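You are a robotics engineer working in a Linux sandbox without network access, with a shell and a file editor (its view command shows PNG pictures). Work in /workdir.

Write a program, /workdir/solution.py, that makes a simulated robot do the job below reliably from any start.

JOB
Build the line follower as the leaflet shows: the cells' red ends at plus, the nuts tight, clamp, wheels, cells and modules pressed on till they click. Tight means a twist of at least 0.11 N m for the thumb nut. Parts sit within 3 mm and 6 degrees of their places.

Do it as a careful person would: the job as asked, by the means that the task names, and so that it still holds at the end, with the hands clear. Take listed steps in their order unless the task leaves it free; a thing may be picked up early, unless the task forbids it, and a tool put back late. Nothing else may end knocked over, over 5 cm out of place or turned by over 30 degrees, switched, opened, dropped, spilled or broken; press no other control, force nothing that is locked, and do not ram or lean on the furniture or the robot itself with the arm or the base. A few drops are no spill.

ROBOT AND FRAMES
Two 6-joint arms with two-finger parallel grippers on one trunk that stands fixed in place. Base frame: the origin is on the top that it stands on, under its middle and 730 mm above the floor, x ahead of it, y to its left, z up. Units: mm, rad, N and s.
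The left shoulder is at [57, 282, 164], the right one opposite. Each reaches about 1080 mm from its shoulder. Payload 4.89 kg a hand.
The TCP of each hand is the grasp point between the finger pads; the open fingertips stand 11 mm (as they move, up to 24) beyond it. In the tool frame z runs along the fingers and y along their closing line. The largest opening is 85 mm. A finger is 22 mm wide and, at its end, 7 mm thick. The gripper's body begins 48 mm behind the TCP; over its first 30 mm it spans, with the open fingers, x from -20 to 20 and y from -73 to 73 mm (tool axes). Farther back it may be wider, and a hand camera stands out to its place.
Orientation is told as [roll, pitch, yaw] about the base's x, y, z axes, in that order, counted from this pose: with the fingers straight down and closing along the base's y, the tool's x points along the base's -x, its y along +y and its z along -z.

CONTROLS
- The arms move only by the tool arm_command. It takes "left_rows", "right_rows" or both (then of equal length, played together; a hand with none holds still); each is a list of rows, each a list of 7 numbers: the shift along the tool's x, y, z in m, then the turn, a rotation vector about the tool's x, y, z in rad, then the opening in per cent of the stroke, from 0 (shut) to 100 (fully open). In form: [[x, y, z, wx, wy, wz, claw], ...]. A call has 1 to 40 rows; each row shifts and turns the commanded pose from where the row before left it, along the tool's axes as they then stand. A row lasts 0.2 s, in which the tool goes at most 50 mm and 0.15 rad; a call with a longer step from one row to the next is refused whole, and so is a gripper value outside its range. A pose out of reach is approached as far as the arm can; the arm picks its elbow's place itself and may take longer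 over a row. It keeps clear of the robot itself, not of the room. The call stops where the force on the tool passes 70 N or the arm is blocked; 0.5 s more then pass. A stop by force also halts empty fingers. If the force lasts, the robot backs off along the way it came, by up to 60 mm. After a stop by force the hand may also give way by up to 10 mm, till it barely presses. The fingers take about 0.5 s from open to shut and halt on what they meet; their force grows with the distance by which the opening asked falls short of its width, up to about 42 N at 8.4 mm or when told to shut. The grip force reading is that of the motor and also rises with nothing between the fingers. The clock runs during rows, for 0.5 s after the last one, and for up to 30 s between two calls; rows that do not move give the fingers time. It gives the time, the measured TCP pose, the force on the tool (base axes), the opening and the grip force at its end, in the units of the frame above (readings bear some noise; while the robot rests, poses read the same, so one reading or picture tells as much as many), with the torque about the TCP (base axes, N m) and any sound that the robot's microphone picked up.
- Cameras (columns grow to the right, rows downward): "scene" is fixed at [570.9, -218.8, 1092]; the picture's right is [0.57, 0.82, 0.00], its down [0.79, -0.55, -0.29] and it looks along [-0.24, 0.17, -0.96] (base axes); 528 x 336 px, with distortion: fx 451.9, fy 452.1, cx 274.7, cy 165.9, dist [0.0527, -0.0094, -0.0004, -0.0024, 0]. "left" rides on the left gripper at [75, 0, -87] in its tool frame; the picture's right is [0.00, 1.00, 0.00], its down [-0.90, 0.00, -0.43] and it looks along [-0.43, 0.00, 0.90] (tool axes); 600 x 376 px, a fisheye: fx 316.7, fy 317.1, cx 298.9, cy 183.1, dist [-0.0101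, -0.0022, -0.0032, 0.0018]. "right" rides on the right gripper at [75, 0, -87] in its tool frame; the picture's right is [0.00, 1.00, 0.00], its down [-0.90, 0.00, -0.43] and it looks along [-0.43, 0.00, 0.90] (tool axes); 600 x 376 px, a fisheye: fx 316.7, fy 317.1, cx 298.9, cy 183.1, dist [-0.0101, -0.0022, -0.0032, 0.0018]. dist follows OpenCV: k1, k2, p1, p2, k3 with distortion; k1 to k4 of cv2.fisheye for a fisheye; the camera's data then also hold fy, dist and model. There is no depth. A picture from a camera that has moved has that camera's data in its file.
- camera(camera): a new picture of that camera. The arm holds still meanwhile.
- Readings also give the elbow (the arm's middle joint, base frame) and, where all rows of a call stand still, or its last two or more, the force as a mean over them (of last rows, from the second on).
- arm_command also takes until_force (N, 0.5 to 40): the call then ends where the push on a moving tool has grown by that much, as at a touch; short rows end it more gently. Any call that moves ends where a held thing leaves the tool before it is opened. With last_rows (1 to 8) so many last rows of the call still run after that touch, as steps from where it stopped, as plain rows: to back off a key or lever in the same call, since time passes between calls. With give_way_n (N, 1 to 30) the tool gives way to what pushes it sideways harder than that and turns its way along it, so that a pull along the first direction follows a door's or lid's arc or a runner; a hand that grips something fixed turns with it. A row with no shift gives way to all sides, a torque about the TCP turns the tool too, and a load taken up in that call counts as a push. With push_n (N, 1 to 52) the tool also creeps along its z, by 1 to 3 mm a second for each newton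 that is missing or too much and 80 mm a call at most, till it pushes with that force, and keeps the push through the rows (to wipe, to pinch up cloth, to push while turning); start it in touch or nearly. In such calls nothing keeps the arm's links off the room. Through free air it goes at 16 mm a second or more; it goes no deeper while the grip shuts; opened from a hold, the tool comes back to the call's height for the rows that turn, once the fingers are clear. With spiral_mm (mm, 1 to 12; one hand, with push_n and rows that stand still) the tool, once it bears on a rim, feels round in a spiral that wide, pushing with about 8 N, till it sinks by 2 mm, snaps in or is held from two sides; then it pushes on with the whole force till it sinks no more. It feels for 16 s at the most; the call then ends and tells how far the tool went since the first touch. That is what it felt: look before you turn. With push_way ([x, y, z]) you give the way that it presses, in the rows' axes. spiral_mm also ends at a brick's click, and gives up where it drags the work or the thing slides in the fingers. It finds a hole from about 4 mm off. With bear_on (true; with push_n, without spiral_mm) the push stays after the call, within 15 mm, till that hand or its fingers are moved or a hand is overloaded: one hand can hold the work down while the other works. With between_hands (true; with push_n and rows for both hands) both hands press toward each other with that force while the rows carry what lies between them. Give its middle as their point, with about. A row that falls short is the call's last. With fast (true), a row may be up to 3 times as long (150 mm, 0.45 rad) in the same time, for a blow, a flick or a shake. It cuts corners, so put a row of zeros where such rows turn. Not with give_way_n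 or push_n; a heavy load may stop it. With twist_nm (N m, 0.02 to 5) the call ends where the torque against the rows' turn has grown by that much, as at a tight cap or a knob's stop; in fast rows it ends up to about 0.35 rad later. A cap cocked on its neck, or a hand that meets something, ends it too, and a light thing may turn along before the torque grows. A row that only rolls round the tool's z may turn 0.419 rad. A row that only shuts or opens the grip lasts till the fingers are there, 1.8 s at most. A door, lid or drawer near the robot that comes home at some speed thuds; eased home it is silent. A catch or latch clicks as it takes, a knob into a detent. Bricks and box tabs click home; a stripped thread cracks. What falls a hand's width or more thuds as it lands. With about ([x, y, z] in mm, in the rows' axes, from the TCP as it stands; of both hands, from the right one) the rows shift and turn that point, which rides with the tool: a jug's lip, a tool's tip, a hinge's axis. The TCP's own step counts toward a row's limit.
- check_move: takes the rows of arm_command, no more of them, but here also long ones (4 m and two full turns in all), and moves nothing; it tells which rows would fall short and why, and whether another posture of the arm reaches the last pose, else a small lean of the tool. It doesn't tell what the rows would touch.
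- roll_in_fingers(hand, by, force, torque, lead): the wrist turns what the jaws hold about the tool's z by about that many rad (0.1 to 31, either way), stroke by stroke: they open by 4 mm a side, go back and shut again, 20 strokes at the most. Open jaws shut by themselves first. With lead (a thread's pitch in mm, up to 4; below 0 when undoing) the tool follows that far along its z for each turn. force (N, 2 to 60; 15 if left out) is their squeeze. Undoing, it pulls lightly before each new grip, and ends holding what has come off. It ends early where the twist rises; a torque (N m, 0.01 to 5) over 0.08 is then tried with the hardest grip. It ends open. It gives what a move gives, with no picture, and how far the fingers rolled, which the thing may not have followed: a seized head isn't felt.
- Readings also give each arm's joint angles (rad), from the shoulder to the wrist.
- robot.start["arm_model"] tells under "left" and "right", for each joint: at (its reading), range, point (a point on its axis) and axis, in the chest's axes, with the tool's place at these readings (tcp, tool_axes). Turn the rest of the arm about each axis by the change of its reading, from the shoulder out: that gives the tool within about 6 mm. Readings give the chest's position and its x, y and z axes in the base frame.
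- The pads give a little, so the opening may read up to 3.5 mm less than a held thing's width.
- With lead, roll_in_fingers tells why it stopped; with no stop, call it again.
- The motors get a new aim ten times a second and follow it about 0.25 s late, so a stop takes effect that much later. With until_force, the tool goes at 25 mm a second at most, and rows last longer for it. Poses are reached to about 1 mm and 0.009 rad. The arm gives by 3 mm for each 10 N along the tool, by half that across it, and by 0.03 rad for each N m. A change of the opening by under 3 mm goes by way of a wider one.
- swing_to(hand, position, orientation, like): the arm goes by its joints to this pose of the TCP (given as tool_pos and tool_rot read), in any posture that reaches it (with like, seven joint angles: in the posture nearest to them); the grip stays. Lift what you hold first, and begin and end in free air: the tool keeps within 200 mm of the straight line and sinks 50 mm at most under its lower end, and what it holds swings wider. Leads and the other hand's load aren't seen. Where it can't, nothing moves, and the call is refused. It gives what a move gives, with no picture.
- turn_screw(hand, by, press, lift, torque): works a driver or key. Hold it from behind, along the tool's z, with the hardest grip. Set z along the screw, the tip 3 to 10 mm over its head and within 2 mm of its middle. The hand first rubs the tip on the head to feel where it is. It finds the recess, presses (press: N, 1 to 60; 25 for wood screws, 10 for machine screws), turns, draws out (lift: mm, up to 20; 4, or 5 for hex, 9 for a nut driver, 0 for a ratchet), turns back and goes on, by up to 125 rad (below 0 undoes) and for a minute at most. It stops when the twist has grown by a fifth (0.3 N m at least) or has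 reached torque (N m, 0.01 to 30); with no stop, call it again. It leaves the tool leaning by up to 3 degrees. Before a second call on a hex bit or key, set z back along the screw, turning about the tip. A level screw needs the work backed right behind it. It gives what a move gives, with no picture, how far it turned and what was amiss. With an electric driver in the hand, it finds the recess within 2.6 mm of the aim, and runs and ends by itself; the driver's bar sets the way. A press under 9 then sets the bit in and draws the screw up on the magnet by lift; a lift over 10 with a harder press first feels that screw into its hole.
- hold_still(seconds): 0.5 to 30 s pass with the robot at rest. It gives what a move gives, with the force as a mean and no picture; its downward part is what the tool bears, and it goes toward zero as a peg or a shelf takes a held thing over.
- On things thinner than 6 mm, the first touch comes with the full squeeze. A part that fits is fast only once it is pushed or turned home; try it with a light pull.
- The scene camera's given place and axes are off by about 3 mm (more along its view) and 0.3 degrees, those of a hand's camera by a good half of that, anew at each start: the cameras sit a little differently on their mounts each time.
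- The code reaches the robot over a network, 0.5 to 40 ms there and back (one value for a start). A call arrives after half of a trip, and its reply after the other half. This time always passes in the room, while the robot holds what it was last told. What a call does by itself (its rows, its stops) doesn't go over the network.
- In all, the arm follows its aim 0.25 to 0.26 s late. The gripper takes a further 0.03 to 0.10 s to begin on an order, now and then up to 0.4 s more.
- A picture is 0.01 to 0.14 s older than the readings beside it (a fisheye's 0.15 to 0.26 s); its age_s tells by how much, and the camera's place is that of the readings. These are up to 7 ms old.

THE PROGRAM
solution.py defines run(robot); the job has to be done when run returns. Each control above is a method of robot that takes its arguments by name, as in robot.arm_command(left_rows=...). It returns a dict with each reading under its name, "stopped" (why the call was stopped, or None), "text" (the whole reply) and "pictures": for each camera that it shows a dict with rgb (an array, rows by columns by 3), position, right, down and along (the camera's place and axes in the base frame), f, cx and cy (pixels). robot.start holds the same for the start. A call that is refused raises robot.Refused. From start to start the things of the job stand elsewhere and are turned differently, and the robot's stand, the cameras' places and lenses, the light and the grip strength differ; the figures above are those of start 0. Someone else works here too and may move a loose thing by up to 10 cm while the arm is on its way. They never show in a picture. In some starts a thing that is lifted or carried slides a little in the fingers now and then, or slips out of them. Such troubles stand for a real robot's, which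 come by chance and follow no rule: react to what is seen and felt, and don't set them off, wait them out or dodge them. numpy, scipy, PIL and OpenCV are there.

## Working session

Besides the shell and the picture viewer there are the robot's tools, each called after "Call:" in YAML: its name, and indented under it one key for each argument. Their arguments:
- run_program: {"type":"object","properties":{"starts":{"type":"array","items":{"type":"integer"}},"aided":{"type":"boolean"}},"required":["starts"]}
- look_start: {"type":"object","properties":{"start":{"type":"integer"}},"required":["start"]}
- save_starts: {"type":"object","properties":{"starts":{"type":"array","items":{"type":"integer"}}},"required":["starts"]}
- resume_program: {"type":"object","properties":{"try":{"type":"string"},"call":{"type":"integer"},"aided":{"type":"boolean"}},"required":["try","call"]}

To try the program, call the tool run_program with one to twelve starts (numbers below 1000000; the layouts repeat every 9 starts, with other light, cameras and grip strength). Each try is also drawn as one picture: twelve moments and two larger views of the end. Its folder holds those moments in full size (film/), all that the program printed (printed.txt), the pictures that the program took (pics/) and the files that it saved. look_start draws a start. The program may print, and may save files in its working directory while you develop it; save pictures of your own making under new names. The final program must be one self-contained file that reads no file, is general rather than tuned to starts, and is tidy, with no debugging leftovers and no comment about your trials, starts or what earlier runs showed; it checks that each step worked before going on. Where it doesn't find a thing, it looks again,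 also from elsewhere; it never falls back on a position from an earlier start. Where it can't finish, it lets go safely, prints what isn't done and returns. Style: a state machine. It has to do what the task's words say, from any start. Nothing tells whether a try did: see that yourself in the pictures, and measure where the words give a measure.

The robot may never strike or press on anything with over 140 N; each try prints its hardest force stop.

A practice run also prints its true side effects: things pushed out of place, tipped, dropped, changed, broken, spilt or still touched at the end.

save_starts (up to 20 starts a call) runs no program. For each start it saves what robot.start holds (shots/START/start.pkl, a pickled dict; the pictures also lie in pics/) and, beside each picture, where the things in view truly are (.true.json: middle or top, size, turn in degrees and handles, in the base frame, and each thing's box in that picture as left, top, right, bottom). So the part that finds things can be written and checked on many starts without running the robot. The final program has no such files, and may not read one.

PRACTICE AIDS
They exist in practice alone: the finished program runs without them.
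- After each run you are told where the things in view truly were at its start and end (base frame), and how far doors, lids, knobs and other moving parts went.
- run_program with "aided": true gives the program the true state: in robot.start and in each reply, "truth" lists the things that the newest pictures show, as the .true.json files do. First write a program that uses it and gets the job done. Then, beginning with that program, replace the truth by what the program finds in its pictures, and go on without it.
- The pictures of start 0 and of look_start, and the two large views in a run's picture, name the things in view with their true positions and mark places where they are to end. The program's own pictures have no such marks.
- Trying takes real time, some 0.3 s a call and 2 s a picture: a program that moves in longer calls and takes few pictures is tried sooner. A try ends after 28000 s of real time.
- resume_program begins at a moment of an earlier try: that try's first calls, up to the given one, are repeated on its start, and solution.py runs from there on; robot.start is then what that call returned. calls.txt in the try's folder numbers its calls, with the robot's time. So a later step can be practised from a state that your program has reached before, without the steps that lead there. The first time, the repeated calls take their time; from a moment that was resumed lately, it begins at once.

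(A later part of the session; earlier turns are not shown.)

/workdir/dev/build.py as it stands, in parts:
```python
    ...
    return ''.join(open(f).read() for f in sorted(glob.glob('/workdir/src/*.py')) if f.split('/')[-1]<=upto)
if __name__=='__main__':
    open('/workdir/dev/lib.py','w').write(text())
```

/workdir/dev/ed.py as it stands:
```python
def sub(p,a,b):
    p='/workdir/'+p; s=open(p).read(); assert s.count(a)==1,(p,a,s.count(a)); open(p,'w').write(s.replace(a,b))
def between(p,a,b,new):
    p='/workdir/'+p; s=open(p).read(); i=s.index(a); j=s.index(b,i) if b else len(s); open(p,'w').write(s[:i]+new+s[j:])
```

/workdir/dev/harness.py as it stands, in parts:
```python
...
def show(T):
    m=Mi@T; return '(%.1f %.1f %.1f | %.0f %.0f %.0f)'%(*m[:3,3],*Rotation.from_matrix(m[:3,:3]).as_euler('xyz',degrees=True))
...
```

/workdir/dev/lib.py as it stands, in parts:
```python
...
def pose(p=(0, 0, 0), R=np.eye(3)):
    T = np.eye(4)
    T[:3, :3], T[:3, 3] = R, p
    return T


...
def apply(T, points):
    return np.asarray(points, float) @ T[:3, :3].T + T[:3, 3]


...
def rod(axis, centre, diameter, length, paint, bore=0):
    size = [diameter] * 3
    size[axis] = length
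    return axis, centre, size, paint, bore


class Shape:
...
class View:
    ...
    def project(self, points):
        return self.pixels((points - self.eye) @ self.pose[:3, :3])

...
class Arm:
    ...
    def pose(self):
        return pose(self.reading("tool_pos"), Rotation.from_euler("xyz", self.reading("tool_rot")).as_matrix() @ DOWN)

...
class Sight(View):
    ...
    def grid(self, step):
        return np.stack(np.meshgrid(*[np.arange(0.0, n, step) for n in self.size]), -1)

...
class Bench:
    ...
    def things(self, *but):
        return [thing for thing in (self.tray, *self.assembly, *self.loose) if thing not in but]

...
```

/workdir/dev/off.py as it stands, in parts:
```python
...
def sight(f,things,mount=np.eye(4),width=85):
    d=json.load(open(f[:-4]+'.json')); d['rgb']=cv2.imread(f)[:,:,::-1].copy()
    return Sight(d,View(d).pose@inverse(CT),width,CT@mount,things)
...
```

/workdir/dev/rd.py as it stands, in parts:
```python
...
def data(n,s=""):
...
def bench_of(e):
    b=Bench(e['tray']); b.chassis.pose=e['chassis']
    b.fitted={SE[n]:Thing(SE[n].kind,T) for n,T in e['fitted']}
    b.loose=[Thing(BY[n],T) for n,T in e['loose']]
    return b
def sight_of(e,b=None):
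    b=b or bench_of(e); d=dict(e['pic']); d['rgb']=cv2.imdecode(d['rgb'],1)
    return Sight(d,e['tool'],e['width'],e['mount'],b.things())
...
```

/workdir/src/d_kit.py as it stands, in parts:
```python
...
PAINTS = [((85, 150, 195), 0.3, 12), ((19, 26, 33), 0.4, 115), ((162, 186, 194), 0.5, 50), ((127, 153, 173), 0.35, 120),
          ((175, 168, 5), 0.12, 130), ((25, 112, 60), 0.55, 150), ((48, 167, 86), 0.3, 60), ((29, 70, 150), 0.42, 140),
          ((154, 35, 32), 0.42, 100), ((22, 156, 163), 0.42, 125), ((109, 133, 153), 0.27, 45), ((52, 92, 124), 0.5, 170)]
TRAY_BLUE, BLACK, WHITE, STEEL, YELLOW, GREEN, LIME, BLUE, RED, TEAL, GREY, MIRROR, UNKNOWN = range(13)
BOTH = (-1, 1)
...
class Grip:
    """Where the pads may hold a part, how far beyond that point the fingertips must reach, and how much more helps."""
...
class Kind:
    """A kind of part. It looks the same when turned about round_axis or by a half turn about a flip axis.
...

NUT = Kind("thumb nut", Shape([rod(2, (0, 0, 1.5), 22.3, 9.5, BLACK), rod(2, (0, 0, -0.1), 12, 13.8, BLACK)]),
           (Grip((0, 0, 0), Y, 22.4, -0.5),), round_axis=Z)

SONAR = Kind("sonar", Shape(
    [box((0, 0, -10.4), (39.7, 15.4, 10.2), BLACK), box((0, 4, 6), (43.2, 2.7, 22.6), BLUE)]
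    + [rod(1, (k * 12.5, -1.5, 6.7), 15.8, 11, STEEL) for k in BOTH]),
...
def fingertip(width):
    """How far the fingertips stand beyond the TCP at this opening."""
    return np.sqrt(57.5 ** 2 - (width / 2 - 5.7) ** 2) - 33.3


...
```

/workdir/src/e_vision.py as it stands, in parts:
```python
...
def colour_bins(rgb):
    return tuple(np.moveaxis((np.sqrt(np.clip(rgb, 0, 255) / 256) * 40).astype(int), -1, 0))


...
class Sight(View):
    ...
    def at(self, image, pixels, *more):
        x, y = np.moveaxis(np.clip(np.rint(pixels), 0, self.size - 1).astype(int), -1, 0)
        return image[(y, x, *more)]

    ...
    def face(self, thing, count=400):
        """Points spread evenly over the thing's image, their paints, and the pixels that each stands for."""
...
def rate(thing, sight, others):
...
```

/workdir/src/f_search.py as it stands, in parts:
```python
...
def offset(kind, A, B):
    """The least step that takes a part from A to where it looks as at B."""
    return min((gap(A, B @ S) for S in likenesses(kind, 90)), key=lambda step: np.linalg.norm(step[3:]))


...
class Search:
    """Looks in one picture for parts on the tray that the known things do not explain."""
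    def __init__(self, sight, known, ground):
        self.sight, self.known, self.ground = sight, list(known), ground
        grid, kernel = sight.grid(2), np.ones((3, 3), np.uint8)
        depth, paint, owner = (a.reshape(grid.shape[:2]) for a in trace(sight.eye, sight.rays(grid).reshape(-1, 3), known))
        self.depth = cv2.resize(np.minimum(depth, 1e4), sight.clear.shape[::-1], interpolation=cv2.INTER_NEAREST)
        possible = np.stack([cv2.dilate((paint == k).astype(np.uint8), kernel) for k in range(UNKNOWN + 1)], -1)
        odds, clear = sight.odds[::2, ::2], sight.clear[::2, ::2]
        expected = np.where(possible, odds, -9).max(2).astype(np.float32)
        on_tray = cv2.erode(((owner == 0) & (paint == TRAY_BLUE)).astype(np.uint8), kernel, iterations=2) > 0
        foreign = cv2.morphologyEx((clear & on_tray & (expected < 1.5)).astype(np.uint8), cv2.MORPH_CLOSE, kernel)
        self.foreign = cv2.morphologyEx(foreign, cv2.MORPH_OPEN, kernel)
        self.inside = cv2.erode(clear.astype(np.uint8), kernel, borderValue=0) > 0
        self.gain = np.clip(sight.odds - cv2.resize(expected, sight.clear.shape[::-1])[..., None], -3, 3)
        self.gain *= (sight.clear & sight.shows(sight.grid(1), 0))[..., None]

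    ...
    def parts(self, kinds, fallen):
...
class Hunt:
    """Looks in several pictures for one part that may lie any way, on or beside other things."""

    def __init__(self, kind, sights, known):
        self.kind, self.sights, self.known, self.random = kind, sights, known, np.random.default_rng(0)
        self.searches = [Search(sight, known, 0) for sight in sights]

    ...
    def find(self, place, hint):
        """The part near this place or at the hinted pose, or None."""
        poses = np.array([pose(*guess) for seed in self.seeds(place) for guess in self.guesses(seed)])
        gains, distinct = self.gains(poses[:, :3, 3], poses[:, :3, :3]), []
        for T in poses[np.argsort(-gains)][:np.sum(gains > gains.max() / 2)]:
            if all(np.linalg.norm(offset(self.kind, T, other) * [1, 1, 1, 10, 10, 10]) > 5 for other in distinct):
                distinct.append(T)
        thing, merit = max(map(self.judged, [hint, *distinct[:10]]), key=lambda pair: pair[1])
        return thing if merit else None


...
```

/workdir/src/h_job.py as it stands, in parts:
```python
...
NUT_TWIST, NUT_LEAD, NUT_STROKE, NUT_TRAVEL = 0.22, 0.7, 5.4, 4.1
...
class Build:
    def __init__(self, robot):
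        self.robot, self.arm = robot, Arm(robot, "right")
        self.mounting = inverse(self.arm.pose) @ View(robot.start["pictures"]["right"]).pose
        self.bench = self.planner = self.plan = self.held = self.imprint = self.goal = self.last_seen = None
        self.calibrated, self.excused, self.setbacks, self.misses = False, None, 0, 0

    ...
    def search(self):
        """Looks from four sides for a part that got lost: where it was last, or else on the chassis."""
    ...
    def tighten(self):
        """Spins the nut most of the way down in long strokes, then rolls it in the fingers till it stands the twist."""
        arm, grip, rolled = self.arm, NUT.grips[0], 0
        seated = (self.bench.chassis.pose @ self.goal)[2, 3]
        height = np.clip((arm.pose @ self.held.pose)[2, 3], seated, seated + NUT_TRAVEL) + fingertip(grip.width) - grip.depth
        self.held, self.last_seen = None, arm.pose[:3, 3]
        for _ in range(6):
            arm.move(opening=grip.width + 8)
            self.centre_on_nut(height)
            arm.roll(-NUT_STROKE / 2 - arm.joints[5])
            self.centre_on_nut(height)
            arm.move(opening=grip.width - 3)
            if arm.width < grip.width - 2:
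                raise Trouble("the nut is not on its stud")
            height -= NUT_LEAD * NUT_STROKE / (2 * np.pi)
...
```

View /workdir/v/a.png

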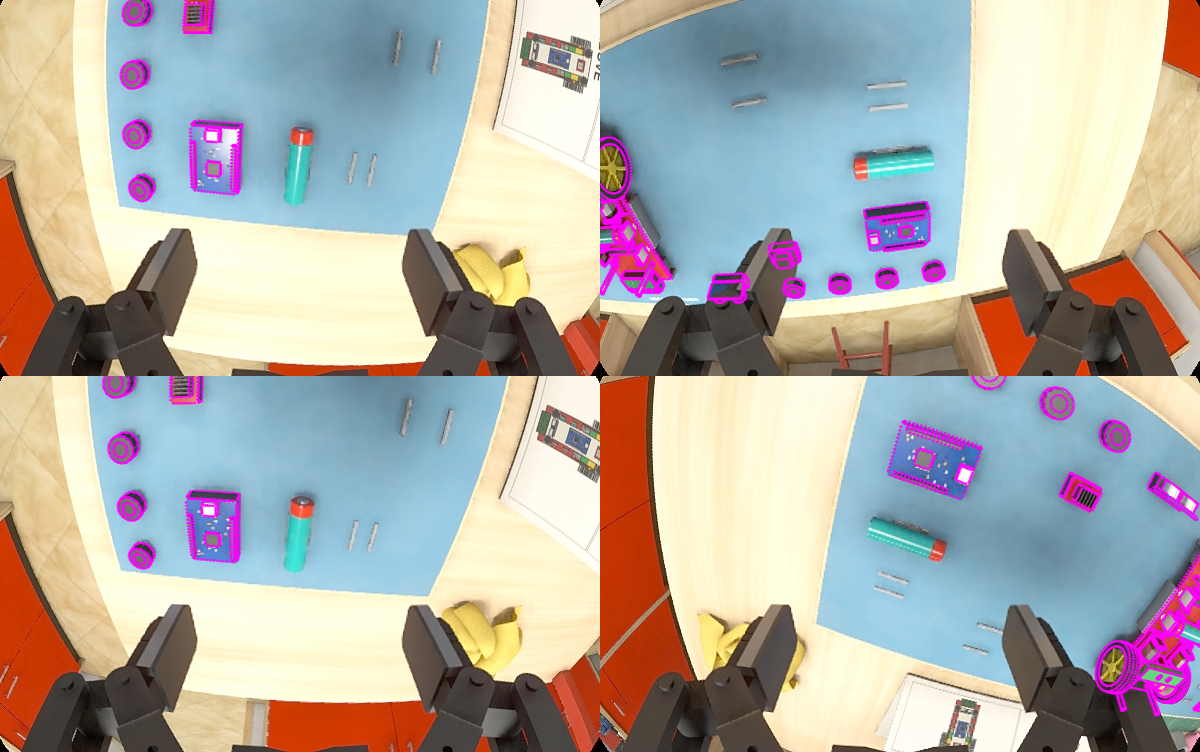

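```bash
cd /workdir; cat src/e_vision.py; sed -n 1,60p src/b_camera.py
```

```text
# ------------------------------------------------------------------------------------------------
# Seeing: the shapes are compared with the pictures by their paints and their edges.
# ------------------------------------------------------------------------------------------------

def bluish(rgb):
    r, g, b = np.moveaxis(rgb + 4, -1, 0)
    return (b > 1.35 * r) & (g > 1.2 * r) & (b > g) & (b < 1.7 * g) & (g > 50)


def colour_bins(rgb):
    return tuple(np.moveaxis((np.sqrt(np.clip(rgb, 0, 255) / 256) * 40).astype(int), -1, 0))


def paint_odds(light):
    """For each colour, the log likelihood of each paint in this light."""
    random, n = np.random.default_rng(0), 5000
    table = np.zeros((40, 40, 40, len(PAINTS) + 1), np.float32)
    for i, (colour, dark, glare) in enumerate(PAINTS):
        seen = colour * random.uniform(dark, 1.25, (n, 1)) * random.normal(1, 0.05, (n, 3))
        seen += glare * np.array([0.87, 1, 1.06]) * random.uniform(0, 1, (n, 1)) ** 3
        np.add.at(table[..., i], colour_bins(seen * light + random.normal(0, 3, (n, 3))), 40 ** 3 / n)
    table = gaussian_filter(table, (0.8, 0.8, 0.8, 0))
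    table[..., UNKNOWN] = 6
    return np.log(np.minimum(table, 100) + 0.7)


def trace(eye, rays, things):
    """Depth, paint and thing that each ray meets."""
    depth, paint, owner = np.full(len(rays), np.inf), np.full(len(rays), UNKNOWN), np.full(len(rays), -1)
    for k, thing in enumerate(things):
        shape, start, local = thing.kind.shape, apply(inverse(thing.pose), eye), rays @ thing.pose[:3, :3]
        to_middle = shape.middle - start
        near = np.flatnonzero(to_middle @ to_middle - (local @ to_middle) ** 2 < shape.reach ** 2)
        if len(near):
            hit, hit_paint = shape.cast(start, local[near])
            first = hit < depth[near]
            depth[near[first]], paint[near[first]], owner[near[first]] = hit[first], hit_paint[first], k
    return depth, paint, owner


# Points on a shape's edges, where each was found and how surely, and how plain it should have been.
Edges = collections.namedtuple("Edges", "sample points pixels normals weights plain")


class Sight(View):
    """A hand camera's picture, with the part of it that the fingers leave clear and the odds of each paint.

    Its pose follows from the tool's and from the camera's mounting on the hand."""

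    def __init__(self, data, tool, width, mounting, things):
        super().__init__(data)
        self.tool = tool
        self.remount(mounting)
        hidden = np.zeros(self.rgb.shape[:2], np.uint8)
        for points, _ in hand_pieces(round(width))[:10]:
            cv2.fillConvexPoly(hidden, cv2.convexHull(self.project(apply(tool, points)).astype(np.int32)), 1)
        hidden[-22:] = 1
        self.clear = cv2.dilate(hidden, np.ones((5, 5), np.uint8)) == 0
        grid = self.grid(8)
        colours = self.at(self.rgb, grid)
        blue = bluish(colours) & self.at(self.clear, grid)
        on_tray = blue & (trace(self.eye, self.rays(grid).reshape(-1, 3), things)[1].reshape(blue.shape) == TRAY_BLUE)
        chosen = next((colours[m] for m in (on_tray, blue) if m.sum() > 30), np.array([PAINTS[TRAY_BLUE][0]]))
        chosen = chosen[chosen.sum(1) >= np.percentile(chosen.sum(1), 30)]
        self.light = np.median(chosen, 0) / PAINTS[TRAY_BLUE][0]
        self.odds = paint_odds(self.light)[colour_bins(self.rgb)]

    def remount(self, mounting):
        self.pose = self.tool @ mounting

    def grid(self, step):
        return np.stack(np.meshgrid(*[np.arange(0.0, n, step) for n in self.size]), -1)

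    def at(self, image, pixels, *more):
        x, y = np.moveaxis(np.clip(np.rint(pixels), 0, self.size - 1).astype(int), -1, 0)
        return image[(y, x, *more)]

    def sees(self, pixels, border=4):
        return self.shows(pixels, border) & self.at(self.clear, pixels)

    def face(self, thing, count=400):
        """Points spread evenly over the thing's image, their paints, and the pixels that each stands for."""
        outline = self.project(apply(thing.pose, thing.kind.shape.skin[::7]))
        low, high = outline.min(0) - 2, outline.max(0) + 2
        step = max(np.sqrt(np.prod(high - low) / count), 0.8)
        grid = np.stack(np.meshgrid(*[np.arange(a, b, step) for a, b in zip(low, high)]), -1).reshape(-1, 2)
        rays = self.rays(grid)
        depth, paint, owner = trace(self.eye, rays, [thing])
        return self.eye + rays[owner == 0] * depth[owner == 0, None], paint[owner == 0], step ** 2

    def edges(self, thing, others, search):
        """Finds the thing's edges within search pixels of where they should be."""
        shape, world = thing.kind.shape, [thing, *others]
        solid, place, tangent = shape.outline(apply(inverse(thing.pose), self.eye))
        points = apply(thing.pose, shape.points(solid, place))
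        pixels, rays = self.project(points), points - self.eye
        keep = np.flatnonzero(self.sees(pixels, 6))
        keep = keep[trace(self.eye, unit(rays[keep]), world)[0] > np.linalg.norm(rays[keep], axis=1) - 0.4]
        along = unit(self.project(points[keep] + 0.1 * tangent[keep] @ thing.pose[:3, :3].T) - pixels[keep])
        normal = along[:, ::-1] * [1, -1]
        beside = pixels[keep, None] + normal[:, None] * np.array([-2.2, -0.6, 0.6, 2.2])[:, None]
        paint = trace(self.eye, self.rays(beside).reshape(-1, 3), world)[1].reshape(-1, 4)
        clean = (paint[:, 0] == paint[:, 1]) & (paint[:, 1] != paint[:, 2]) & (paint[:, 2] == paint[:, 3])
        clean &= self.sees(beside).all(1)
        keep, along, normal, paint = keep[clean], along[clean], normal[clean], paint[clean]
        if not len(keep):
            return Edges(np.zeros((0, 4)), points[keep], along, normal, np.zeros(0), np.zeros(0))
        offsets = np.arange(-search - 3, search + 3.01, 0.25)
        line = pixels[keep, None] + normal[:, None] * offsets[:, None]
        profile = sum(self.sample(line + along[:, None] * k) for k in (-1, 0, 1)) / 3
        slope = np.linalg.norm(profile[:, 14:-8] - profile[:, 8:-14], axis=2)
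        side = np.clip(self.at(self.odds, line, paint[:, :1]) - self.at(self.odds, line, paint[:, 3:]), -2, 2)
        n = len(offsets) - 24
        fits = sum(side[:, 12 - k:][:, :n] - side[:, 12 + k:][:, :n] for k in (5, 8, 11)) / 12
        offsets, rows = offsets[12:-12], np.arange(len(keep))
        peak = (slope[:, 1:-1] >= slope[:, 2:]) & (slope[:, 1:-1] > slope[:, :-2]) & self.sees(line[:, 12:-12])
        merit = peak * np.sqrt(slope[:, 1:-1]) * np.maximum(fits, 0) * np.exp(-0.5 * (offsets / search) ** 2)
        best = merit.argmax(1)
        a, b, c = (slope[rows, best + k] for k in range(3))
        offset = offsets[best] + 0.25 * np.clip(0.5 * (a - c) / (a - 2 * b + c - 1e-9), -1, 1)
        weight = (merit[rows, best] > 0) * np.clip((b - 8) / 30, 0, 1) * np.clip(2 * fits[rows, best], 0, 1)
        return Edges(np.c_[solid, place][keep], points[keep], pixels[keep] + normal * offset[:, None], normal, weight,
                     np.where((paint >= MIRROR).any(1), 0.3, 1))

    def misfit(self, points, pixels, normals):
        """How far the points lie off their edges, and how that changes as each point moves."""
        off = ((self.project(points + 0.01 * np.vstack([np.zeros(3), np.eye(3)])[:, None]) - pixels) * normals).sum(2)
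        return off[0], (off[1:] - off[0]).T / 0.01


def refine(group, sights, others, doubt, axes=np.eye(3), searches=(4, 2.5, 1.5), mounting=None):
    """Moves the group as one body until its edges lie on those in the pictures.

    doubt tells how far off it may be, in mm and degrees about the given axes. With a mounting, the camera's
    place on the hand is fitted too, and returned."""
    start, told, size = group[0].pose, mounting, 6 if mounting is None else 12
    frame = np.kron(np.eye(2), axes)
    prior = np.diag(np.r_[np.zeros(6), np.repeat([1 / 4, 1 / 0.008], 3) ** 2][:size])
    prior[:6, :6] = frame @ np.diag((np.array(doubt, float) * np.repeat([1, np.pi / 180], 3)) ** -2) @ frame.T
    if group[0].kind.round_axis is not None:
        axle = start[:3, :3] @ group[0].kind.round_axis
        prior[3:6, 3:6] += 1e7 * np.outer(axle, axle)
    for search in searches:
        found, origin = [], group[0].pose
        for sight in sights:
            edges = [sight.edges(thing, [t for t in group + others if t is not thing], search) for thing in group]
            found.append([np.concatenate([e[k] for e in edges]) for k in range(1, 5)])
        for scale in (search / 2, search / 3, search / 4, search / 4):
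            error = np.r_[gap(start, group[0].pose), [] if mounting is None else gap(np.eye(4), inverse(told) @ mounting)]
            A, b = prior.copy(), -prior @ error
            for sight, (points, pixels, normals, weights) in zip(sights, found):
                points = apply(group[0].pose @ inverse(origin), points)
                off, pull = sight.misfit(points, pixels, normals)
                J = np.c_[pull, np.cross(points - group[0].place, pull),
                          -pull @ sight.pose[:3, :3], -np.cross(points - sight.eye, pull) @ sight.pose[:3, :3]][:, :size]
                weighted = J.T * weights / (1 + (off / scale) ** 2)
                A, b = A + weighted @ J, b - weighted @ off
            step = np.linalg.solve(A, b)
            change = nudged(group[0].pose, step[:6]) @ inverse(group[0].pose)
            for thing in group:
                thing.pose = change @ thing.pose
            if mounting is not None:
                mounting = mounting @ nudged(np.eye(4), step[6:])
                for sight in sights:
                    sight.remount(mounting)
    return mounting


@dataclass
class Rating:
    """How well a thing fits a picture: the shares of it in view, in the right paint and with its edges found."""
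    seen: float
    paint: float
    edges: float
    gain: float

    @property
    def good(self):
        return self.gain > 0 and self.paint > 0.6 and self.edges > 0.5

    @property
    def absent(self):
        return self.seen > 0.3 and self.gain < 0 and (self.edges < 0.3 or self.paint < 0.15)


def rate(thing, sight, others):
    points, paint, area = sight.face(thing, 900)
    pixels, rays = sight.project(points), points - sight.eye
    depth, behind, _ = trace(sight.eye, unit(rays), others)
    seen = sight.sees(pixels) & (depth > np.linalg.norm(rays, axis=1) - 0.5)
    if seen.sum() < 10:
        return Rating(0, 0, 0, 0)
    odds, rows = sight.at(sight.odds, pixels[seen]), np.arange(seen.sum())
    own = odds[rows, paint[seen]]
    edges = sight.edges(thing, others, 2)
    close = (np.abs(sight.misfit(edges.points, edges.pixels, edges.normals)[0]) < 1.2) & (edges.weights > 0.05)
    return Rating(seen.mean(), np.mean(own > np.minimum(odds.max(1) - 2, 1.5)), close @ edges.plain / (edges.plain.sum() + 3),
                  np.clip(own - odds[rows, behind[seen]], -3, 3).sum() * area)


def edge_field(sight, blur):
    """The edges of a picture as vectors with doubled angles, so that the sign of the contrast drops out."""
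    image = cv2.GaussianBlur(np.sqrt(sight.rgb), (0, 0), 0.7)
    square = ((np.gradient(image, axis=1) + 1j * np.gradient(image, axis=0)) ** 2).sum(2)
    field = sight.clear * square / (np.abs(square) ** 0.75 + 0.15)
    return cv2.GaussianBlur(np.dstack([field.real, field.imag]).astype(np.float32), (0, 0), blur)


class Imprint:
    """How a part shows between the fingers before it is lifted; later pictures tell how it has slid since."""

    def __init__(self, sight, part, pivot):
        self.pose, self.pivot = part.pose, apply(part.pose, pivot)
        pixels = sight.grid(1)
        rays = sight.rays(pixels)
        depth = trace(sight.eye, rays.reshape(-1, 3), [Thing(part.kind, sight.tool @ part.pose)])[0].reshape(sight.clear.shape)
        depth = np.where(np.isfinite(depth), depth, cv2.erode(np.minimum(depth, 1e4), np.ones((7, 7))))
        strength = np.linalg.norm(edge_field(sight, 0.5), axis=2) * (depth < 1e4)
        chosen = np.flatnonzero(strength > 0.3 * np.percentile(strength[strength > 0], 95))
        chosen = np.unravel_index(np.random.default_rng(0).permutation(chosen)[:700], strength.shape)
        self.points = apply(inverse(sight.tool), sight.eye + rays[chosen] * depth[chosen][:, None]) - self.pivot
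        self.vectors = edge_field(sight, 0.5)[chosen]

    def compare(self, sight, may_tilt):
        """The part's pose in the tool's frame. A slide counts only if it fits the picture clearly better than none."""
        down = unit(-sight.tool[2, :3] * [1, 0, 1])
        camera = inverse(sight.pose) @ sight.tool

        def motion(drop, side, tilt):
            return pose(self.pivot + drop * down + side * np.cross(Y, down)) @ turn(Y, tilt)

        def agreement(field, slides, count):
            local = np.array([apply(camera @ motion(*slide), self.points[:count]) for slide in slides])
            seen = cv2.remap(field, sight.pixels(local).astype(np.float32), None, cv2.INTER_LINEAR)
            fit = (seen * self.vectors[:count]).sum((1, 2)) / (self.vectors[:count] ** 2).sum()
            return fit * (1 - 0.03 * np.sqrt((slides / [15, 1.5, 5]) ** 2 + 0.01).sum(1) ** 0.8)

        def polished(slide):
            for size in (0.7, 0.7, 0.7, 0.35, 0.35, 0.35, 0.15, 0.15):
                trials = slide + combinations((0, -1, 1), (0, -1, 1), (0, -2, 2)) * size
                fits = agreement(field, trials, None)
                slide = trials[fits.argmax()]
            return fits.max() - 0.01, slide

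        field, drops = edge_field(sight, 0.5), combinations(np.arange(0, 20, 0.25), (0, -0.3, 0.3), [0])
        fits = agreement(field, drops, None)
        results = [(max(*fits[:3], 0.43) + 0.07, drops[0]), (fits.max(), drops[fits.argmax()])]
        if may_tilt:
            slides = combinations(np.arange(-3, 20, 1.5), np.arange(-6, 7, 1.5), np.arange(-32, 33, 4))
            results += map(polished, [drops[0], *slides[np.argsort(-agreement(edge_field(sight, 1.6), slides, 200))[:8]]])
        note("imprint", "%.2f" % max(fits[:3]), *["%.2f" % r[0] for r in results[1:2] + sorted(results[2:], key=lambda r: r[0])[-1:]])
        return motion(*max(results, key=lambda result: result[0])[1]) @ pose(-self.pivot) @ self.pose


# ------------------------------------------------------------------------------------------------
# Cameras
# ------------------------------------------------------------------------------------------------

class View:
    """A picture with its lens and the camera's pose (x right, y down, z along)."""

    def __init__(self, data):
        u, _, vt = np.linalg.svd(np.array([data["right"], data["down"], data["along"]], float).T)
        self.pose = pose(data["position"], u @ vt)
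        self.focal = np.array([data["f"], data.get("fy", data["f"])])
        self.centre = np.array([data["cx"], data["cy"]])
        self.dist, self.fisheye = np.array(data["dist"], float), data["model"] == "fisheye"
        self.rgb = np.asarray(data["rgb"], np.float32)
        self.size = np.array(self.rgb.shape[1::-1])

    @property
    def eye(self):
        return self.pose[:3, 3]

    def _stretch(self, s):
        k = self.dist
        return 1 + s * (k[0] + s * (k[1] + s * (k[2] + s * k[3] if self.fisheye else k[4])))

    def _skew(self, q):
        p1, p2 = self.dist[2:4]
        x, y = q[..., 0], q[..., 1]
        return np.stack([2 * p1 * x * y + p2 * (3 * x * x + y * y), p1 * (x * x + 3 * y * y) + 2 * p2 * x * y], -1)

    def pixels(self, local):
        """Where points, given in the camera's own axes, show in the picture."""
        q, depth = local[..., :2], local[..., 2:]
        if self.fisheye:
            angle = np.arctan2(np.linalg.norm(q, axis=-1, keepdims=True), depth)
            return unit(q) * angle * self._stretch(angle ** 2) * self.focal + self.centre
        q = np.clip(q / np.maximum(depth, 1e-3), -2, 2)
        return (q * self._stretch((q * q).sum(-1, keepdims=True)) + self._skew(q)) * self.focal + self.centre

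    def project(self, points):
        return self.pixels((points - self.eye) @ self.pose[:3, :3])

    def rays(self, pixels):
        q = seen = (pixels - self.centre) / self.focal
        for _ in range(3):
            q = (seen if self.fisheye else seen - self._skew(q)) / self._stretch((q * q).sum(-1, keepdims=True))
        angle = np.linalg.norm(q, axis=-1, keepdims=True)
        local = (unit(q) * np.sin(angle), np.cos(angle)) if self.fisheye else (q, np.ones_like(angle))
        return unit(np.concatenate(local, -1)) @ self.pose[:3, :3].T

    def on_level(self, pixels, z):
        rays = self.rays(pixels)
        return self.eye + rays * (z - self.eye[2]) / np.minimum(rays[..., 2:], -1e-3)

    def shows(self, pixels, border=4):
        return ((pixels > border) & (pixels < self.size - 1 - border)).all(-1)

    def sample(self, pixels):
        return cv2.remap(self.rgb, pixels.astype(np.float32), None, cv2.INTER_CUBIC, borderMode=cv2.BORDER_REPLICATE)
```

```bash
cd /workdir/dev; cat > t40.py <<'E'
# Hunt results vs truth for each search in a run
from rd import *
import sys,re
for dd in sorted(glob.glob('/workdir/runs/%03d_start*'%int(sys.argv[1]))):
    st=dd.split('start')[-1]
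    if len(sys.argv)>2 and st not in sys.argv[2:]: continue
    d=data(int(sys.argv[1]),st); S=d['S']; TR=dict(d['TR'])
    i=0
    while i<len(S):
        if S[i]['state']=='search':
            kind=SE[S[i]['seat']].kind; known=[T[:3,3] for n,T in S[i]['loose']]+[T[:3,3] for n,T in S[i]['fitted']]
            out=[]
            for j in range(i,min(i+7,len(S))):
                for t in TR.get(j,[]):
                    if kind.name.split()[-1] in t['name'] and min([np.linalg.norm(np.array(t['centre'])-k) for k in known]+[99])>6:
                        s='%s t%s'%(np.round(apply(Mi,t['centre'])).astype(int),t.get('tilt'))
                        if s not in out: out.append(s)
            nxt=S[i+4]['loose'] if i+4<len(S) else []
            print(st,i,kind.name,'true',out[:4],'| found',[re.sub(' +',' ',show(T)) for n,T in nxt if n==kind.name and min([np.linalg.norm(T[:3,3]-k) for k in known])>6])
            i+=4
        else: i+=1
E
OMP_NUM_THREADS=1 python t40.py 24
```

```text
10 16 motor true ['[ 100 -242   20] t90', '[ 182 -216   57] t91'] | found [' 108.12 -241.84 21.02 | -0.3 0.7 0.1']
10 30 clamp true ['[ 218 -214   65] t0'] | found [' 218.79 -214.97 64.93 | -178.5 -0.1 179.6']
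11 52 cell true ['[ 630 -244   18] t17', '[ 630 -243   18] t16'] | found []
11 67 pillar true ['[ 199 -283   27] t0'] | found []
11 98 thumb nut true ['[ 598 -223   20] t90'] | found [' 294.92 -299.89 40.81 | -75.2 -22.1 84.8']
12 76 top deck true ['[ 220 -245   72] t0'] | found [' 220.02 -244.83 71.97 | 0.1 -0.3 0.5']
13 16 motor true ['[ 182 -214   39] t90'] | found [' 188.87 -214.03 39.88 | -1.1 1.5 -0.2']
14 53 pillar true ['[ 252 -264   27] t0', '[ 251 -264   27] t1', '[ 354 -171  105] t1'] | found [' 251.62 -263.63 26.86 | 1.7 0.1 24.3']
14 75 thumb nut true ['[ 335 -214   75] t0', '[ 212 -270   35] t89'] | found [' 335.53 -213.43 78.05 | -178.9 1.3 -162.8']
14 97 thumb nut true ['[ 209 -271   20] t90', '[ 210 -271   20] t90', '[ 288 -317   96] t2'] | found [' 209.24 -270.83 20.99 | -134.2 -87.4 -155.0']
14 115 controller true [] | found [' 319.49 -244.55 80.67 | -0.2 -0.3 0.4']
15 20 motor true ['[ 181 -215   39] t90', '[ 292 -233   20] t90', '[ 101 -235   35] t89'] | found [' 284.91 -231.73 21.44 | 178.2 -1.2 174.5']
15 47 line sensor true ['[ 220 -343   36] t0'] | found [' 220.57 -343.62 36.08 | -2.8 0.0 -0.5']
16 53 pillar true ['[  74 -300   27] t0', '[  73 -299   27] t0', '[ 254 -172  109] t1'] | found [' 72.90 -299.46 26.92 | 0.7 0.3 63.0']
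16 79 thumb nut true ['[ 254 -319   80] t0'] | found [' 253.89 -319.64 83.04 | 177.7 2.1 -139.5']
17 46 cell true ['[ 220 -298   45] t7'] | found [' 219.02 -297.57 45.16 | 0.0 1.0 0.8']
18 75 thumb nut true [] | found [' 254.61 -318.47 82.97 | -178.3 -1.6 -141.8']
19 54 pillar true ['[ 185 -171   46] t0'] | found [' 185.19 -170.97 45.60 | 0.7 0.3 -0.1']
20 73 top deck true ['[ 320 -245   72] t0'] | found [' 320.63 -245.35 71.60 | -0.1 0.1 -0.1']
21 77 thumb nut true [] | found [' 251.91 -140.94 16.72 | 176.9 -0.6 -103.3']
21 85 thumb nut true [] | found [' 249.21 -38.42 42.55 | 77.4 13.2 -11.6']
```

```bash
cd /workdir/dev; cat > t41.py <<'E'
from rd import *
ims=[]
def cr(st,idx,p,half=22):
    d=data(24,st)
    for i in idx:
        e=d['S'][i]; s=sight_of(e); P=apply(M,p); im=((s.rgb[:,:,::-1]/255.)**.5*255).astype(np.uint8)
        k=half*317/np.linalg.norm(P-s.eye); m=s.project(P)
        ims.append(cv2.resize(cv2.getRectSubPix(im,(int(2*k),int(2*k)),(float(m[0]),float(m[1]))),(240,240),interpolation=cv2.INTER_CUBIC))
    return d
d=cr('16',range(79,84),(254,-319,80))
cr('14',range(75,80),(335,-214,75))
cr('14',range(97,102),(209,-271,20))
d=cr('21',range(77,82),(252,-141,16))
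grid(ims,5)
print([t for t in d['TR'][20][1] if 'nut' in t['name']][:1])
for j,T in d['TR'][74:]: print(j,[(np.round(apply(Mi,t['centre'])).astype(int).tolist(),t.get('tilt')) for t in T if 'nut' in t['name'] and t['centre'][2]<70])
E
OMP_NUM_THREADS=1 python t41.py
```

```text
[{'name': 'thumb nut', 'centre': [562.0, 18.0, 16.0], 'size': [23.0, 23.0, 14.0], 'yaw': 45.0, 'tilt': 0, 'foot_top_z': [9.0, 23.0]}]
73 [([513, -385, 16], 0)]
74 [([513, -385, 16], 0)]
75 [([513, -385, 16], 0)]
76 [([513, -385, 16], 0)]
77 [([513, -385, 16], 0)]
78 [([513, -385, 16], 0)]
79 [([513, -385, 16], 0)]
80 [([513, -385, 16], 0)]
81 [([513, -385, 16], 0)]
82 [([514, -385, 16], 0)]
83 [([514, -385, 16], 0)]
84 [([514, -385, 16], 0)]
85 [([514, -385, 16], 0)]
86 [([514, -385, 16], 0)]
87 [([514, -385, 16], 0)]
88 [([514, -385, 16], 0)]
89 [([514, -385, 16], 0)]
```

View /workdir/v/a.png

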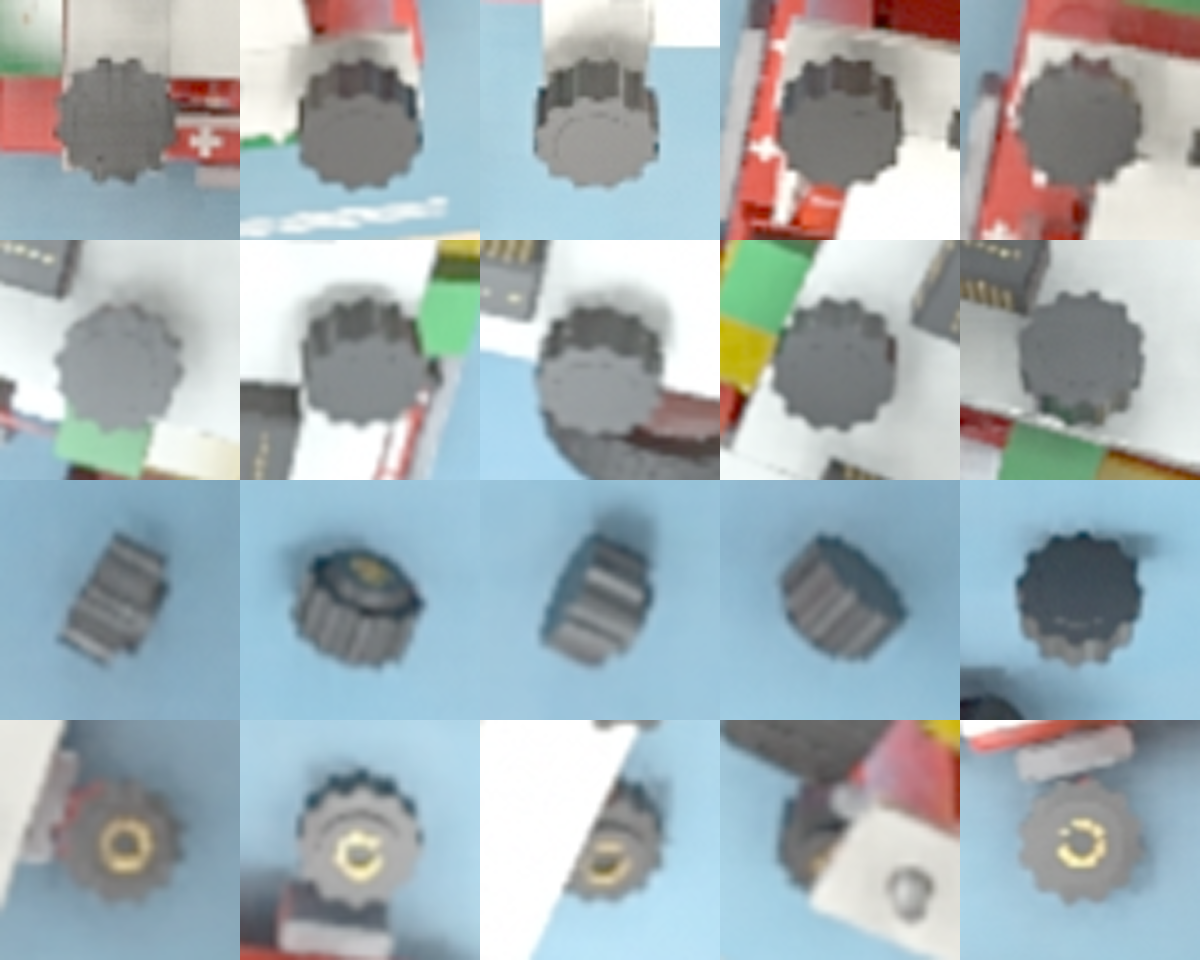

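```bash
cd /workdir/dev; grep -v hunt ../runs/024_start21/log.txt | grep -A16 "DROP" | cut -c1-200; cat > t42.py <<'E'
from rd import *
for st,idx,p in (('21',range(77,82),(252,-141,23)),('14',[98],None)):
    d=data(24,st)
    for i in idx:
        e=d['S'][i]; s=sight_of(e); P=apply(M,p or (209,-271,20)); m=s.project(P); im=cv2.getRectSubPix(s.rgb,(25,25),(float(m[0]),float(m[1]))).reshape(-1,3)/s.light
        k=np.argsort(-(im[:,0]+im[:,1]-2*im[:,2]))[:30]; print(i,im[k[:8]].mean(0),im[k[8:]].mean(0),np.median(im,0))
E
OMP_NUM_THREADS=1 python t42.py
```

```text
  DROP thumb nut 19 21 [35.8 83.6 94.8]
     move failed 444 [-0.1 -1.7 -1.0 -0.2 -0.2 0.2] the held thing left the tool [-0.8 0.5 -0.6] [0.8 0.2 1.9 122.8 89.7 -18.5]
!! carry: the thumb nut slipped out
recover thumb nut 3 t=783 real=1316 call=444 pic=77
search thumb nut 3 t=786 real=1318 call=446 pic=77
  found thumb nut(251.9 -140.9 16.7 | 179 -3 -171)
choose thumb nut 3 t=803 real=1382 call=454 pic=81
  plan aside thumb nut(251.9 -140.9 16.7 | 177 -1 -103) w 22.4 lean 21 20
  hover thumb nut(251.9 -140.9 16.7 | 177 -1 -103) s1.00 p0.85 e0.63 g2621
  shut 18.9 [0.4 1.3 3.1 0.2 0.3 0.0]
!! grasp: the thumb nut is not between the fingers
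recover thumb nut 3 t=844 real=1443 call=461 pic=82
choose thumb nut 3 t=849 real=1449 call=466 pic=83
  plan aside thumb nut(251.9 -140.9 16.7 | 177 -1 -103) w 22.4 lean 21 20
  hover thumb nut(251.9 -140.9 16.7 | 177 -1 -103) s1.00 p0.76 e0.22 g2120
  shut 19.1 [0.7 0.8 3.1 0.4 0.2 -0.0]
     call 474 arm_command ['stopped in row 3 (right hand): the held thing left the tool; the commanded pose is now the measured one']
77 [127.32 125.76  86.05] [98.42 96.06 66.67] [45.96 51.24 54.53]
78 [137.77 152.85 107.74] [124.86 140.88 109.54] [74.05 90.66 97.68]
79 [78.03 79.67 53.96] [82.6  86.9  68.83] [73.39 90.81 93.41]
80 [64.38 63.82 52.31] [59.95 60.7  57.32] [ 96.69 129.26 151.21]
81 [148.8  162.13 108.07] [134.02 143.87  98.08] [59.79 70.07 72.59]
98 [54.66 55.66 37.84] [41.11 46.66 37.67] [39.8  49.58 54.98]
```

```bash
cd /workdir/dev; cat > e1.py <<'E'
from ed import *
sub('src/d_kit.py','''((109, 133, 153), 0.27, 45), ((52, 92, 124), 0.5, 170)]
TRAY_BLUE, BLACK, WHITE, STEEL, YELLOW, GREEN, LIME, BLUE, RED, TEAL, GREY, MIRROR, UNKNOWN = range(13)''','''((109, 133, 153), 0.27, 45), ((118, 122, 80), 0.35, 40),
          ((52, 92, 124), 0.5, 170)]
TRAY_BLUE, BLACK, WHITE, STEEL, YELLOW, GREEN, LIME, BLUE, RED, TEAL, GREY, BRASS, MIRROR, UNKNOWN = range(14)''')
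between('src/d_kit.py','NUT = Kind(','SONAR = ','''NUT = Kind("thumb nut", Shape(
    [rod(2, (0, 0, 1.5), 22.3, 9.5, BLACK), rod(2, (0, 0, 0), 16, 13.6, BLACK), rod(2, (0, 0, -6.8), 8.4, 0.4, BRASS, 4.2)]),
    (Grip((0, 0, 1.5), Y, 22.4, 1),), round_axis=Z)

''')
sub('src/h_job.py','''        seated = (self.bench.chassis.pose @ self.goal)[2, 3]
        height = np.clip((arm.pose @ self.held.pose)[2, 3], seated, seated + NUT_TRAVEL) + fingertip(grip.width) - grip.depth
''','''        seated = (self.bench.chassis.pose @ self.goal)[2, 3]
        height = np.clip((arm.pose @ self.held.pose)[2, 3], seated, seated + NUT_TRAVEL)
        height += grip.point[2] - grip.depth + fingertip(grip.width)
''')
between('src/e_vision.py','def paint_odds','def trace','''def colour_odds(samples):
    """For each colour, its log likelihood among these samples."""
    table = np.zeros((40, 40, 40), np.float32)
    np.add.at(table, colour_bins(samples), 40 ** 3 / max(len(samples), 5000))
    return np.log(np.minimum(gaussian_filter(table, 0.8), 100) + 0.7)


def paint_odds(light):
    """For each colour, the log likelihood of each paint in this light."""
    random, n, tables = np.random.default_rng(0), 5000, []
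    for colour, dark, glare in PAINTS:
        seen = colour * random.uniform(dark, 1.25, (n, 1)) * random.normal(1, 0.05, (n, 3))
        seen += glare * np.array([0.87, 1, 1.06]) * random.uniform(0, 1, (n, 1)) ** 3
        tables.append(colour_odds(seen * light + random.normal(0, 3, (n, 3))))
    return np.stack(tables + [np.full_like(tables[0], 1.9)], -1)


''')
sub('src/f_search.py','''        odds, clear = sight.odds[::2, ::2], sight.clear[::2, ::2]
        expected = np.where(possible, odds, -9).max(2).astype(np.float32)
''','''        rgb, odds, clear = sight.rgb[::2, ::2], sight.odds[::2, ::2], sight.clear[::2, ::2]
        backdrop = colour_odds(rgb[clear & (owner < 0)])[colour_bins(rgb)] * cv2.dilate((owner < 0).astype(np.uint8), kernel)
        expected = np.where(possible, odds, -9).max(2).astype(np.float32)
        expected = np.where(backdrop > 0, np.maximum(expected, backdrop), expected)
''')
sub('src/f_search.py','''    def __init__(self, kind, sights, known):
        self.kind, self.sights, self.known, self.random = kind, sights, known, np.random.default_rng(0)
        self.searches = [Search(sight, known, 0) for sight in sights]''','''    def __init__(self, kind, sights, known, ground):
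        self.kind, self.sights, self.known, self.random = kind, sights, known, np.random.default_rng(0)
        self.searches = [Search(sight, known, ground) for sight in sights]''')
sub('src/f_search.py','''        thing, merit = max(map(self.judged, [hint, *distinct[:10]]), key=lambda pair: pair[1])''','''        resting = [thing.pose for search in self.searches for thing in search.parts([self.kind], True)]
        thing, merit = max(map(self.judged, [hint, *resting, *distinct[:10]]), key=lambda pair: pair[1])''')
E
python e1.py; python build.py; cat > t43.py <<'E'
# re-run Hunt on the saved searches
from rd import *
import sys,re,lib
def job(a):
    run,st,i=a; d=data(run,st); S=d['S']; e=S[i]; b=bench_of(e); seat=SE[e['seat']]; sights=[sight_of(x,b) for x in S[i:i+4]]
    L=[]; lib.note=lambda *a: L.append(a); t=time.time()
    place=np.mean([s.eye+230*s.pose[:3,2] for s in sights],0)
    f=Hunt(seat.kind,sights,b.things(),b.ground).find(place,b.chassis.pose@seat.pose)
    L.sort(key=lambda a:-max(a[2],1)*float(a[3])); o=[L[0]]+[a for a in L if np.linalg.norm(offset(seat.kind,a[1].pose,L[0][1].pose)*[1,1,1,10,10,10])>5][:1]
    s=''
    for a in o:
        rs=[rate(a[1],x,b.things()) for x in sights]; ar=sum(r.seen*len(fc[0])*fc[2] for r,fc in zip(rs,[x.face(a[1]) for x in sights]))
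        m=Mi@a[1].pose; s+=' | %s up%s g%.2f e%s s%.1f'%(m[:3,3].round().astype(int),m[2,:3].round(1),a[2]/max(ar,1),a[3],sum(r.seen for r in rs))
    return re.sub(' +',' ','%s/%d %s %.0fs %s%s'%(st,i,seat.kind.name,time.time()-t,'' if f else 'NONE',s))
if __name__=='__main__':
    run=int(sys.argv[1]); J=[]
    for dd in sorted(glob.glob('/workdir/runs/%03d_start*'%run)):
        st=dd.split('start')[-1]
        if len(sys.argv)>2 and st not in sys.argv[2:]: continue
        S=data(run,st)['S']; i=0
        while i<len(S):
            if S[i]['state']=='search': J.append((run,st,i)); i+=3
            i+=1
    import multiprocessing as mp
    for r in mp.Pool(2).imap(job,J): print(r,flush=True)
E
OMP_NUM_THREADS=1 python t43.py 24
```

```text
10/16 motor 33s | [ 108 -242 21] up[-0. -0. 1.] g2.42 e0.75 s4.0 | [ 108 -242 21] up[ 0. -0. -1.] g2.10 e0.62 s4.0
10/30 clamp 25s | [ 219 -215 65] up[0. 0.1 1. ] g2.48 e0.86 s4.0 | [ 219 -215 65] up[ 0. -0.1 -1. ] g2.46 e0.86 s4.0
11/52 cell 24s | [ 630 -243 19] up[ 0. -0. 1.] g2.52 e0.92 s4.0 | [ 630 -243 19] up[-0. -0.6 -0.8] g1.71 e0.74 s4.0
11/67 pillar 32s | [ 200 -282 28] up[ 0. -0. -1.] g1.12 e0.77 s4.0 | [ 196 -273 33] up[ 0.2 0.5 -0.8] g0.70 e0.46 s4.0
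11/98 thumb nut 44s | [ 597 -223 21] up[0. 1. 0.] g1.95 e0.80 s3.0 | [ 596 -223 22] up[ 0. 1. -0.1] g1.92 e0.70 s3.0
12/76 top deck 32s | [ 220 -245 72] up[0. 0. 1.] g2.63 e0.85 s3.9 | [ 220 -245 61] up[-0. 0. -1.] g2.41 e0.86 s3.9
13/16 motor 22s | [ 189 -214 40] up[-0. -0. 1.] g2.13 e0.70 s3.9 | [ 188 -214 41] up[ 1. -0. -0.2] g1.82 e0.53 s4.0
14/53 pillar 28s | [ 252 -264 27] up[-0. 0. 1.] g1.30 e0.78 s4.0 | [ 247 -257 30] up[ 0.1 -0.5 -0.9] g0.86 e0.51 s4.0
14/75 thumb nut 17s | [ 336 -214 75] up[0. 0. 1.] g2.31 e0.86 s4.0 | [ 336 -215 75] up[ 0.6 -0.3 0.7] g2.31 e0.67 s4.0
14/97 thumb nut 23s | [ 209 -271 21] up[-1. -0.3 0. ] g2.02 e0.82 s4.0 | [ 208 -273 21] up[-0.9 0.3 -0.2] g1.69 e0.66 s4.0
14/115 controller 21s | [ 319 -245 81] up[ 0. -0. 1.] g2.19 e0.80 s4.0 | [ 319 -245 81] up[-0. 0. 1.] g1.53 e0.52 s4.0
15/20 motor 25s | [ 285 -232 22] up[ 0. 0. -1.] g2.42 e0.71 s3.8 | [ 285 -232 21] up[-0. 0. 1.] g2.24 e0.60 s3.8
15/47 line sensor 23s | [ 221 -344 36] up[-0. -0. 1.] g1.99 e0.81 s4.0 | [ 220 -343 36] up[0. 0.1 1. ] g1.98 e0.40 s4.0
16/53 pillar 15s | [ 73 -299 27] up[-0. -0. 1.] g1.18 e0.77 s4.0 | [ 258 -172 46] up[-0. -0.1 1. ] g-1.64 e0.17 s2.8
16/79 thumb nut 18s | [ 254 -319 80] up[-0. -0. 1.] g2.54 e0.79 s4.0 | [ 255 -321 80] up[-0.3 -0.7 0.7] g2.48 e0.62 s4.0
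17/46 cell 20s | [ 219 -298 45] up[-0. 0. 1.] g2.18 e0.78 s4.0 | [ 210 -298 45] up[-0.1 -0.8 -0.6] g1.82 e0.68 s4.0
18/75 thumb nut 18s | [ 255 -319 80] up[-0. -0. 1.] g2.44 e0.80 s4.0 | [ 255 -318 81] up[-0.1 -0.9 0.5] g2.54 e0.64 s4.0
19/54 pillar 18s | [ 185 -171 46] up[ 0. -0. 1.] g0.66 e0.80 s3.2 | [ 180 -164 50] up[ 0.5 -0.3 -0.8] g0.33 e0.50 s3.6
20/73 top deck 21s | [ 321 -245 72] up[-0. -0. 1.] g2.66 e0.88 s3.9 | [ 321 -245 61] up[ 0. 0. -1.] g2.52 e0.87 s3.9
21/77 thumb nut 24s | [ 252 -141 17] up[-0. 0. -1.] g2.19 e0.83 s3.1 | [ 252 -140 14] up[-0.2 0.2 1. ] g1.93 e0.78 s3.1
21/85 thumb nut 20s | [ 257 -142 17] up[ 0. -0. -1.] g2.24 e0.81 s3.3 | [ 257 -142 14] up[ 0. -0.1 1. ] g2.10 e0.83 s3.3
```

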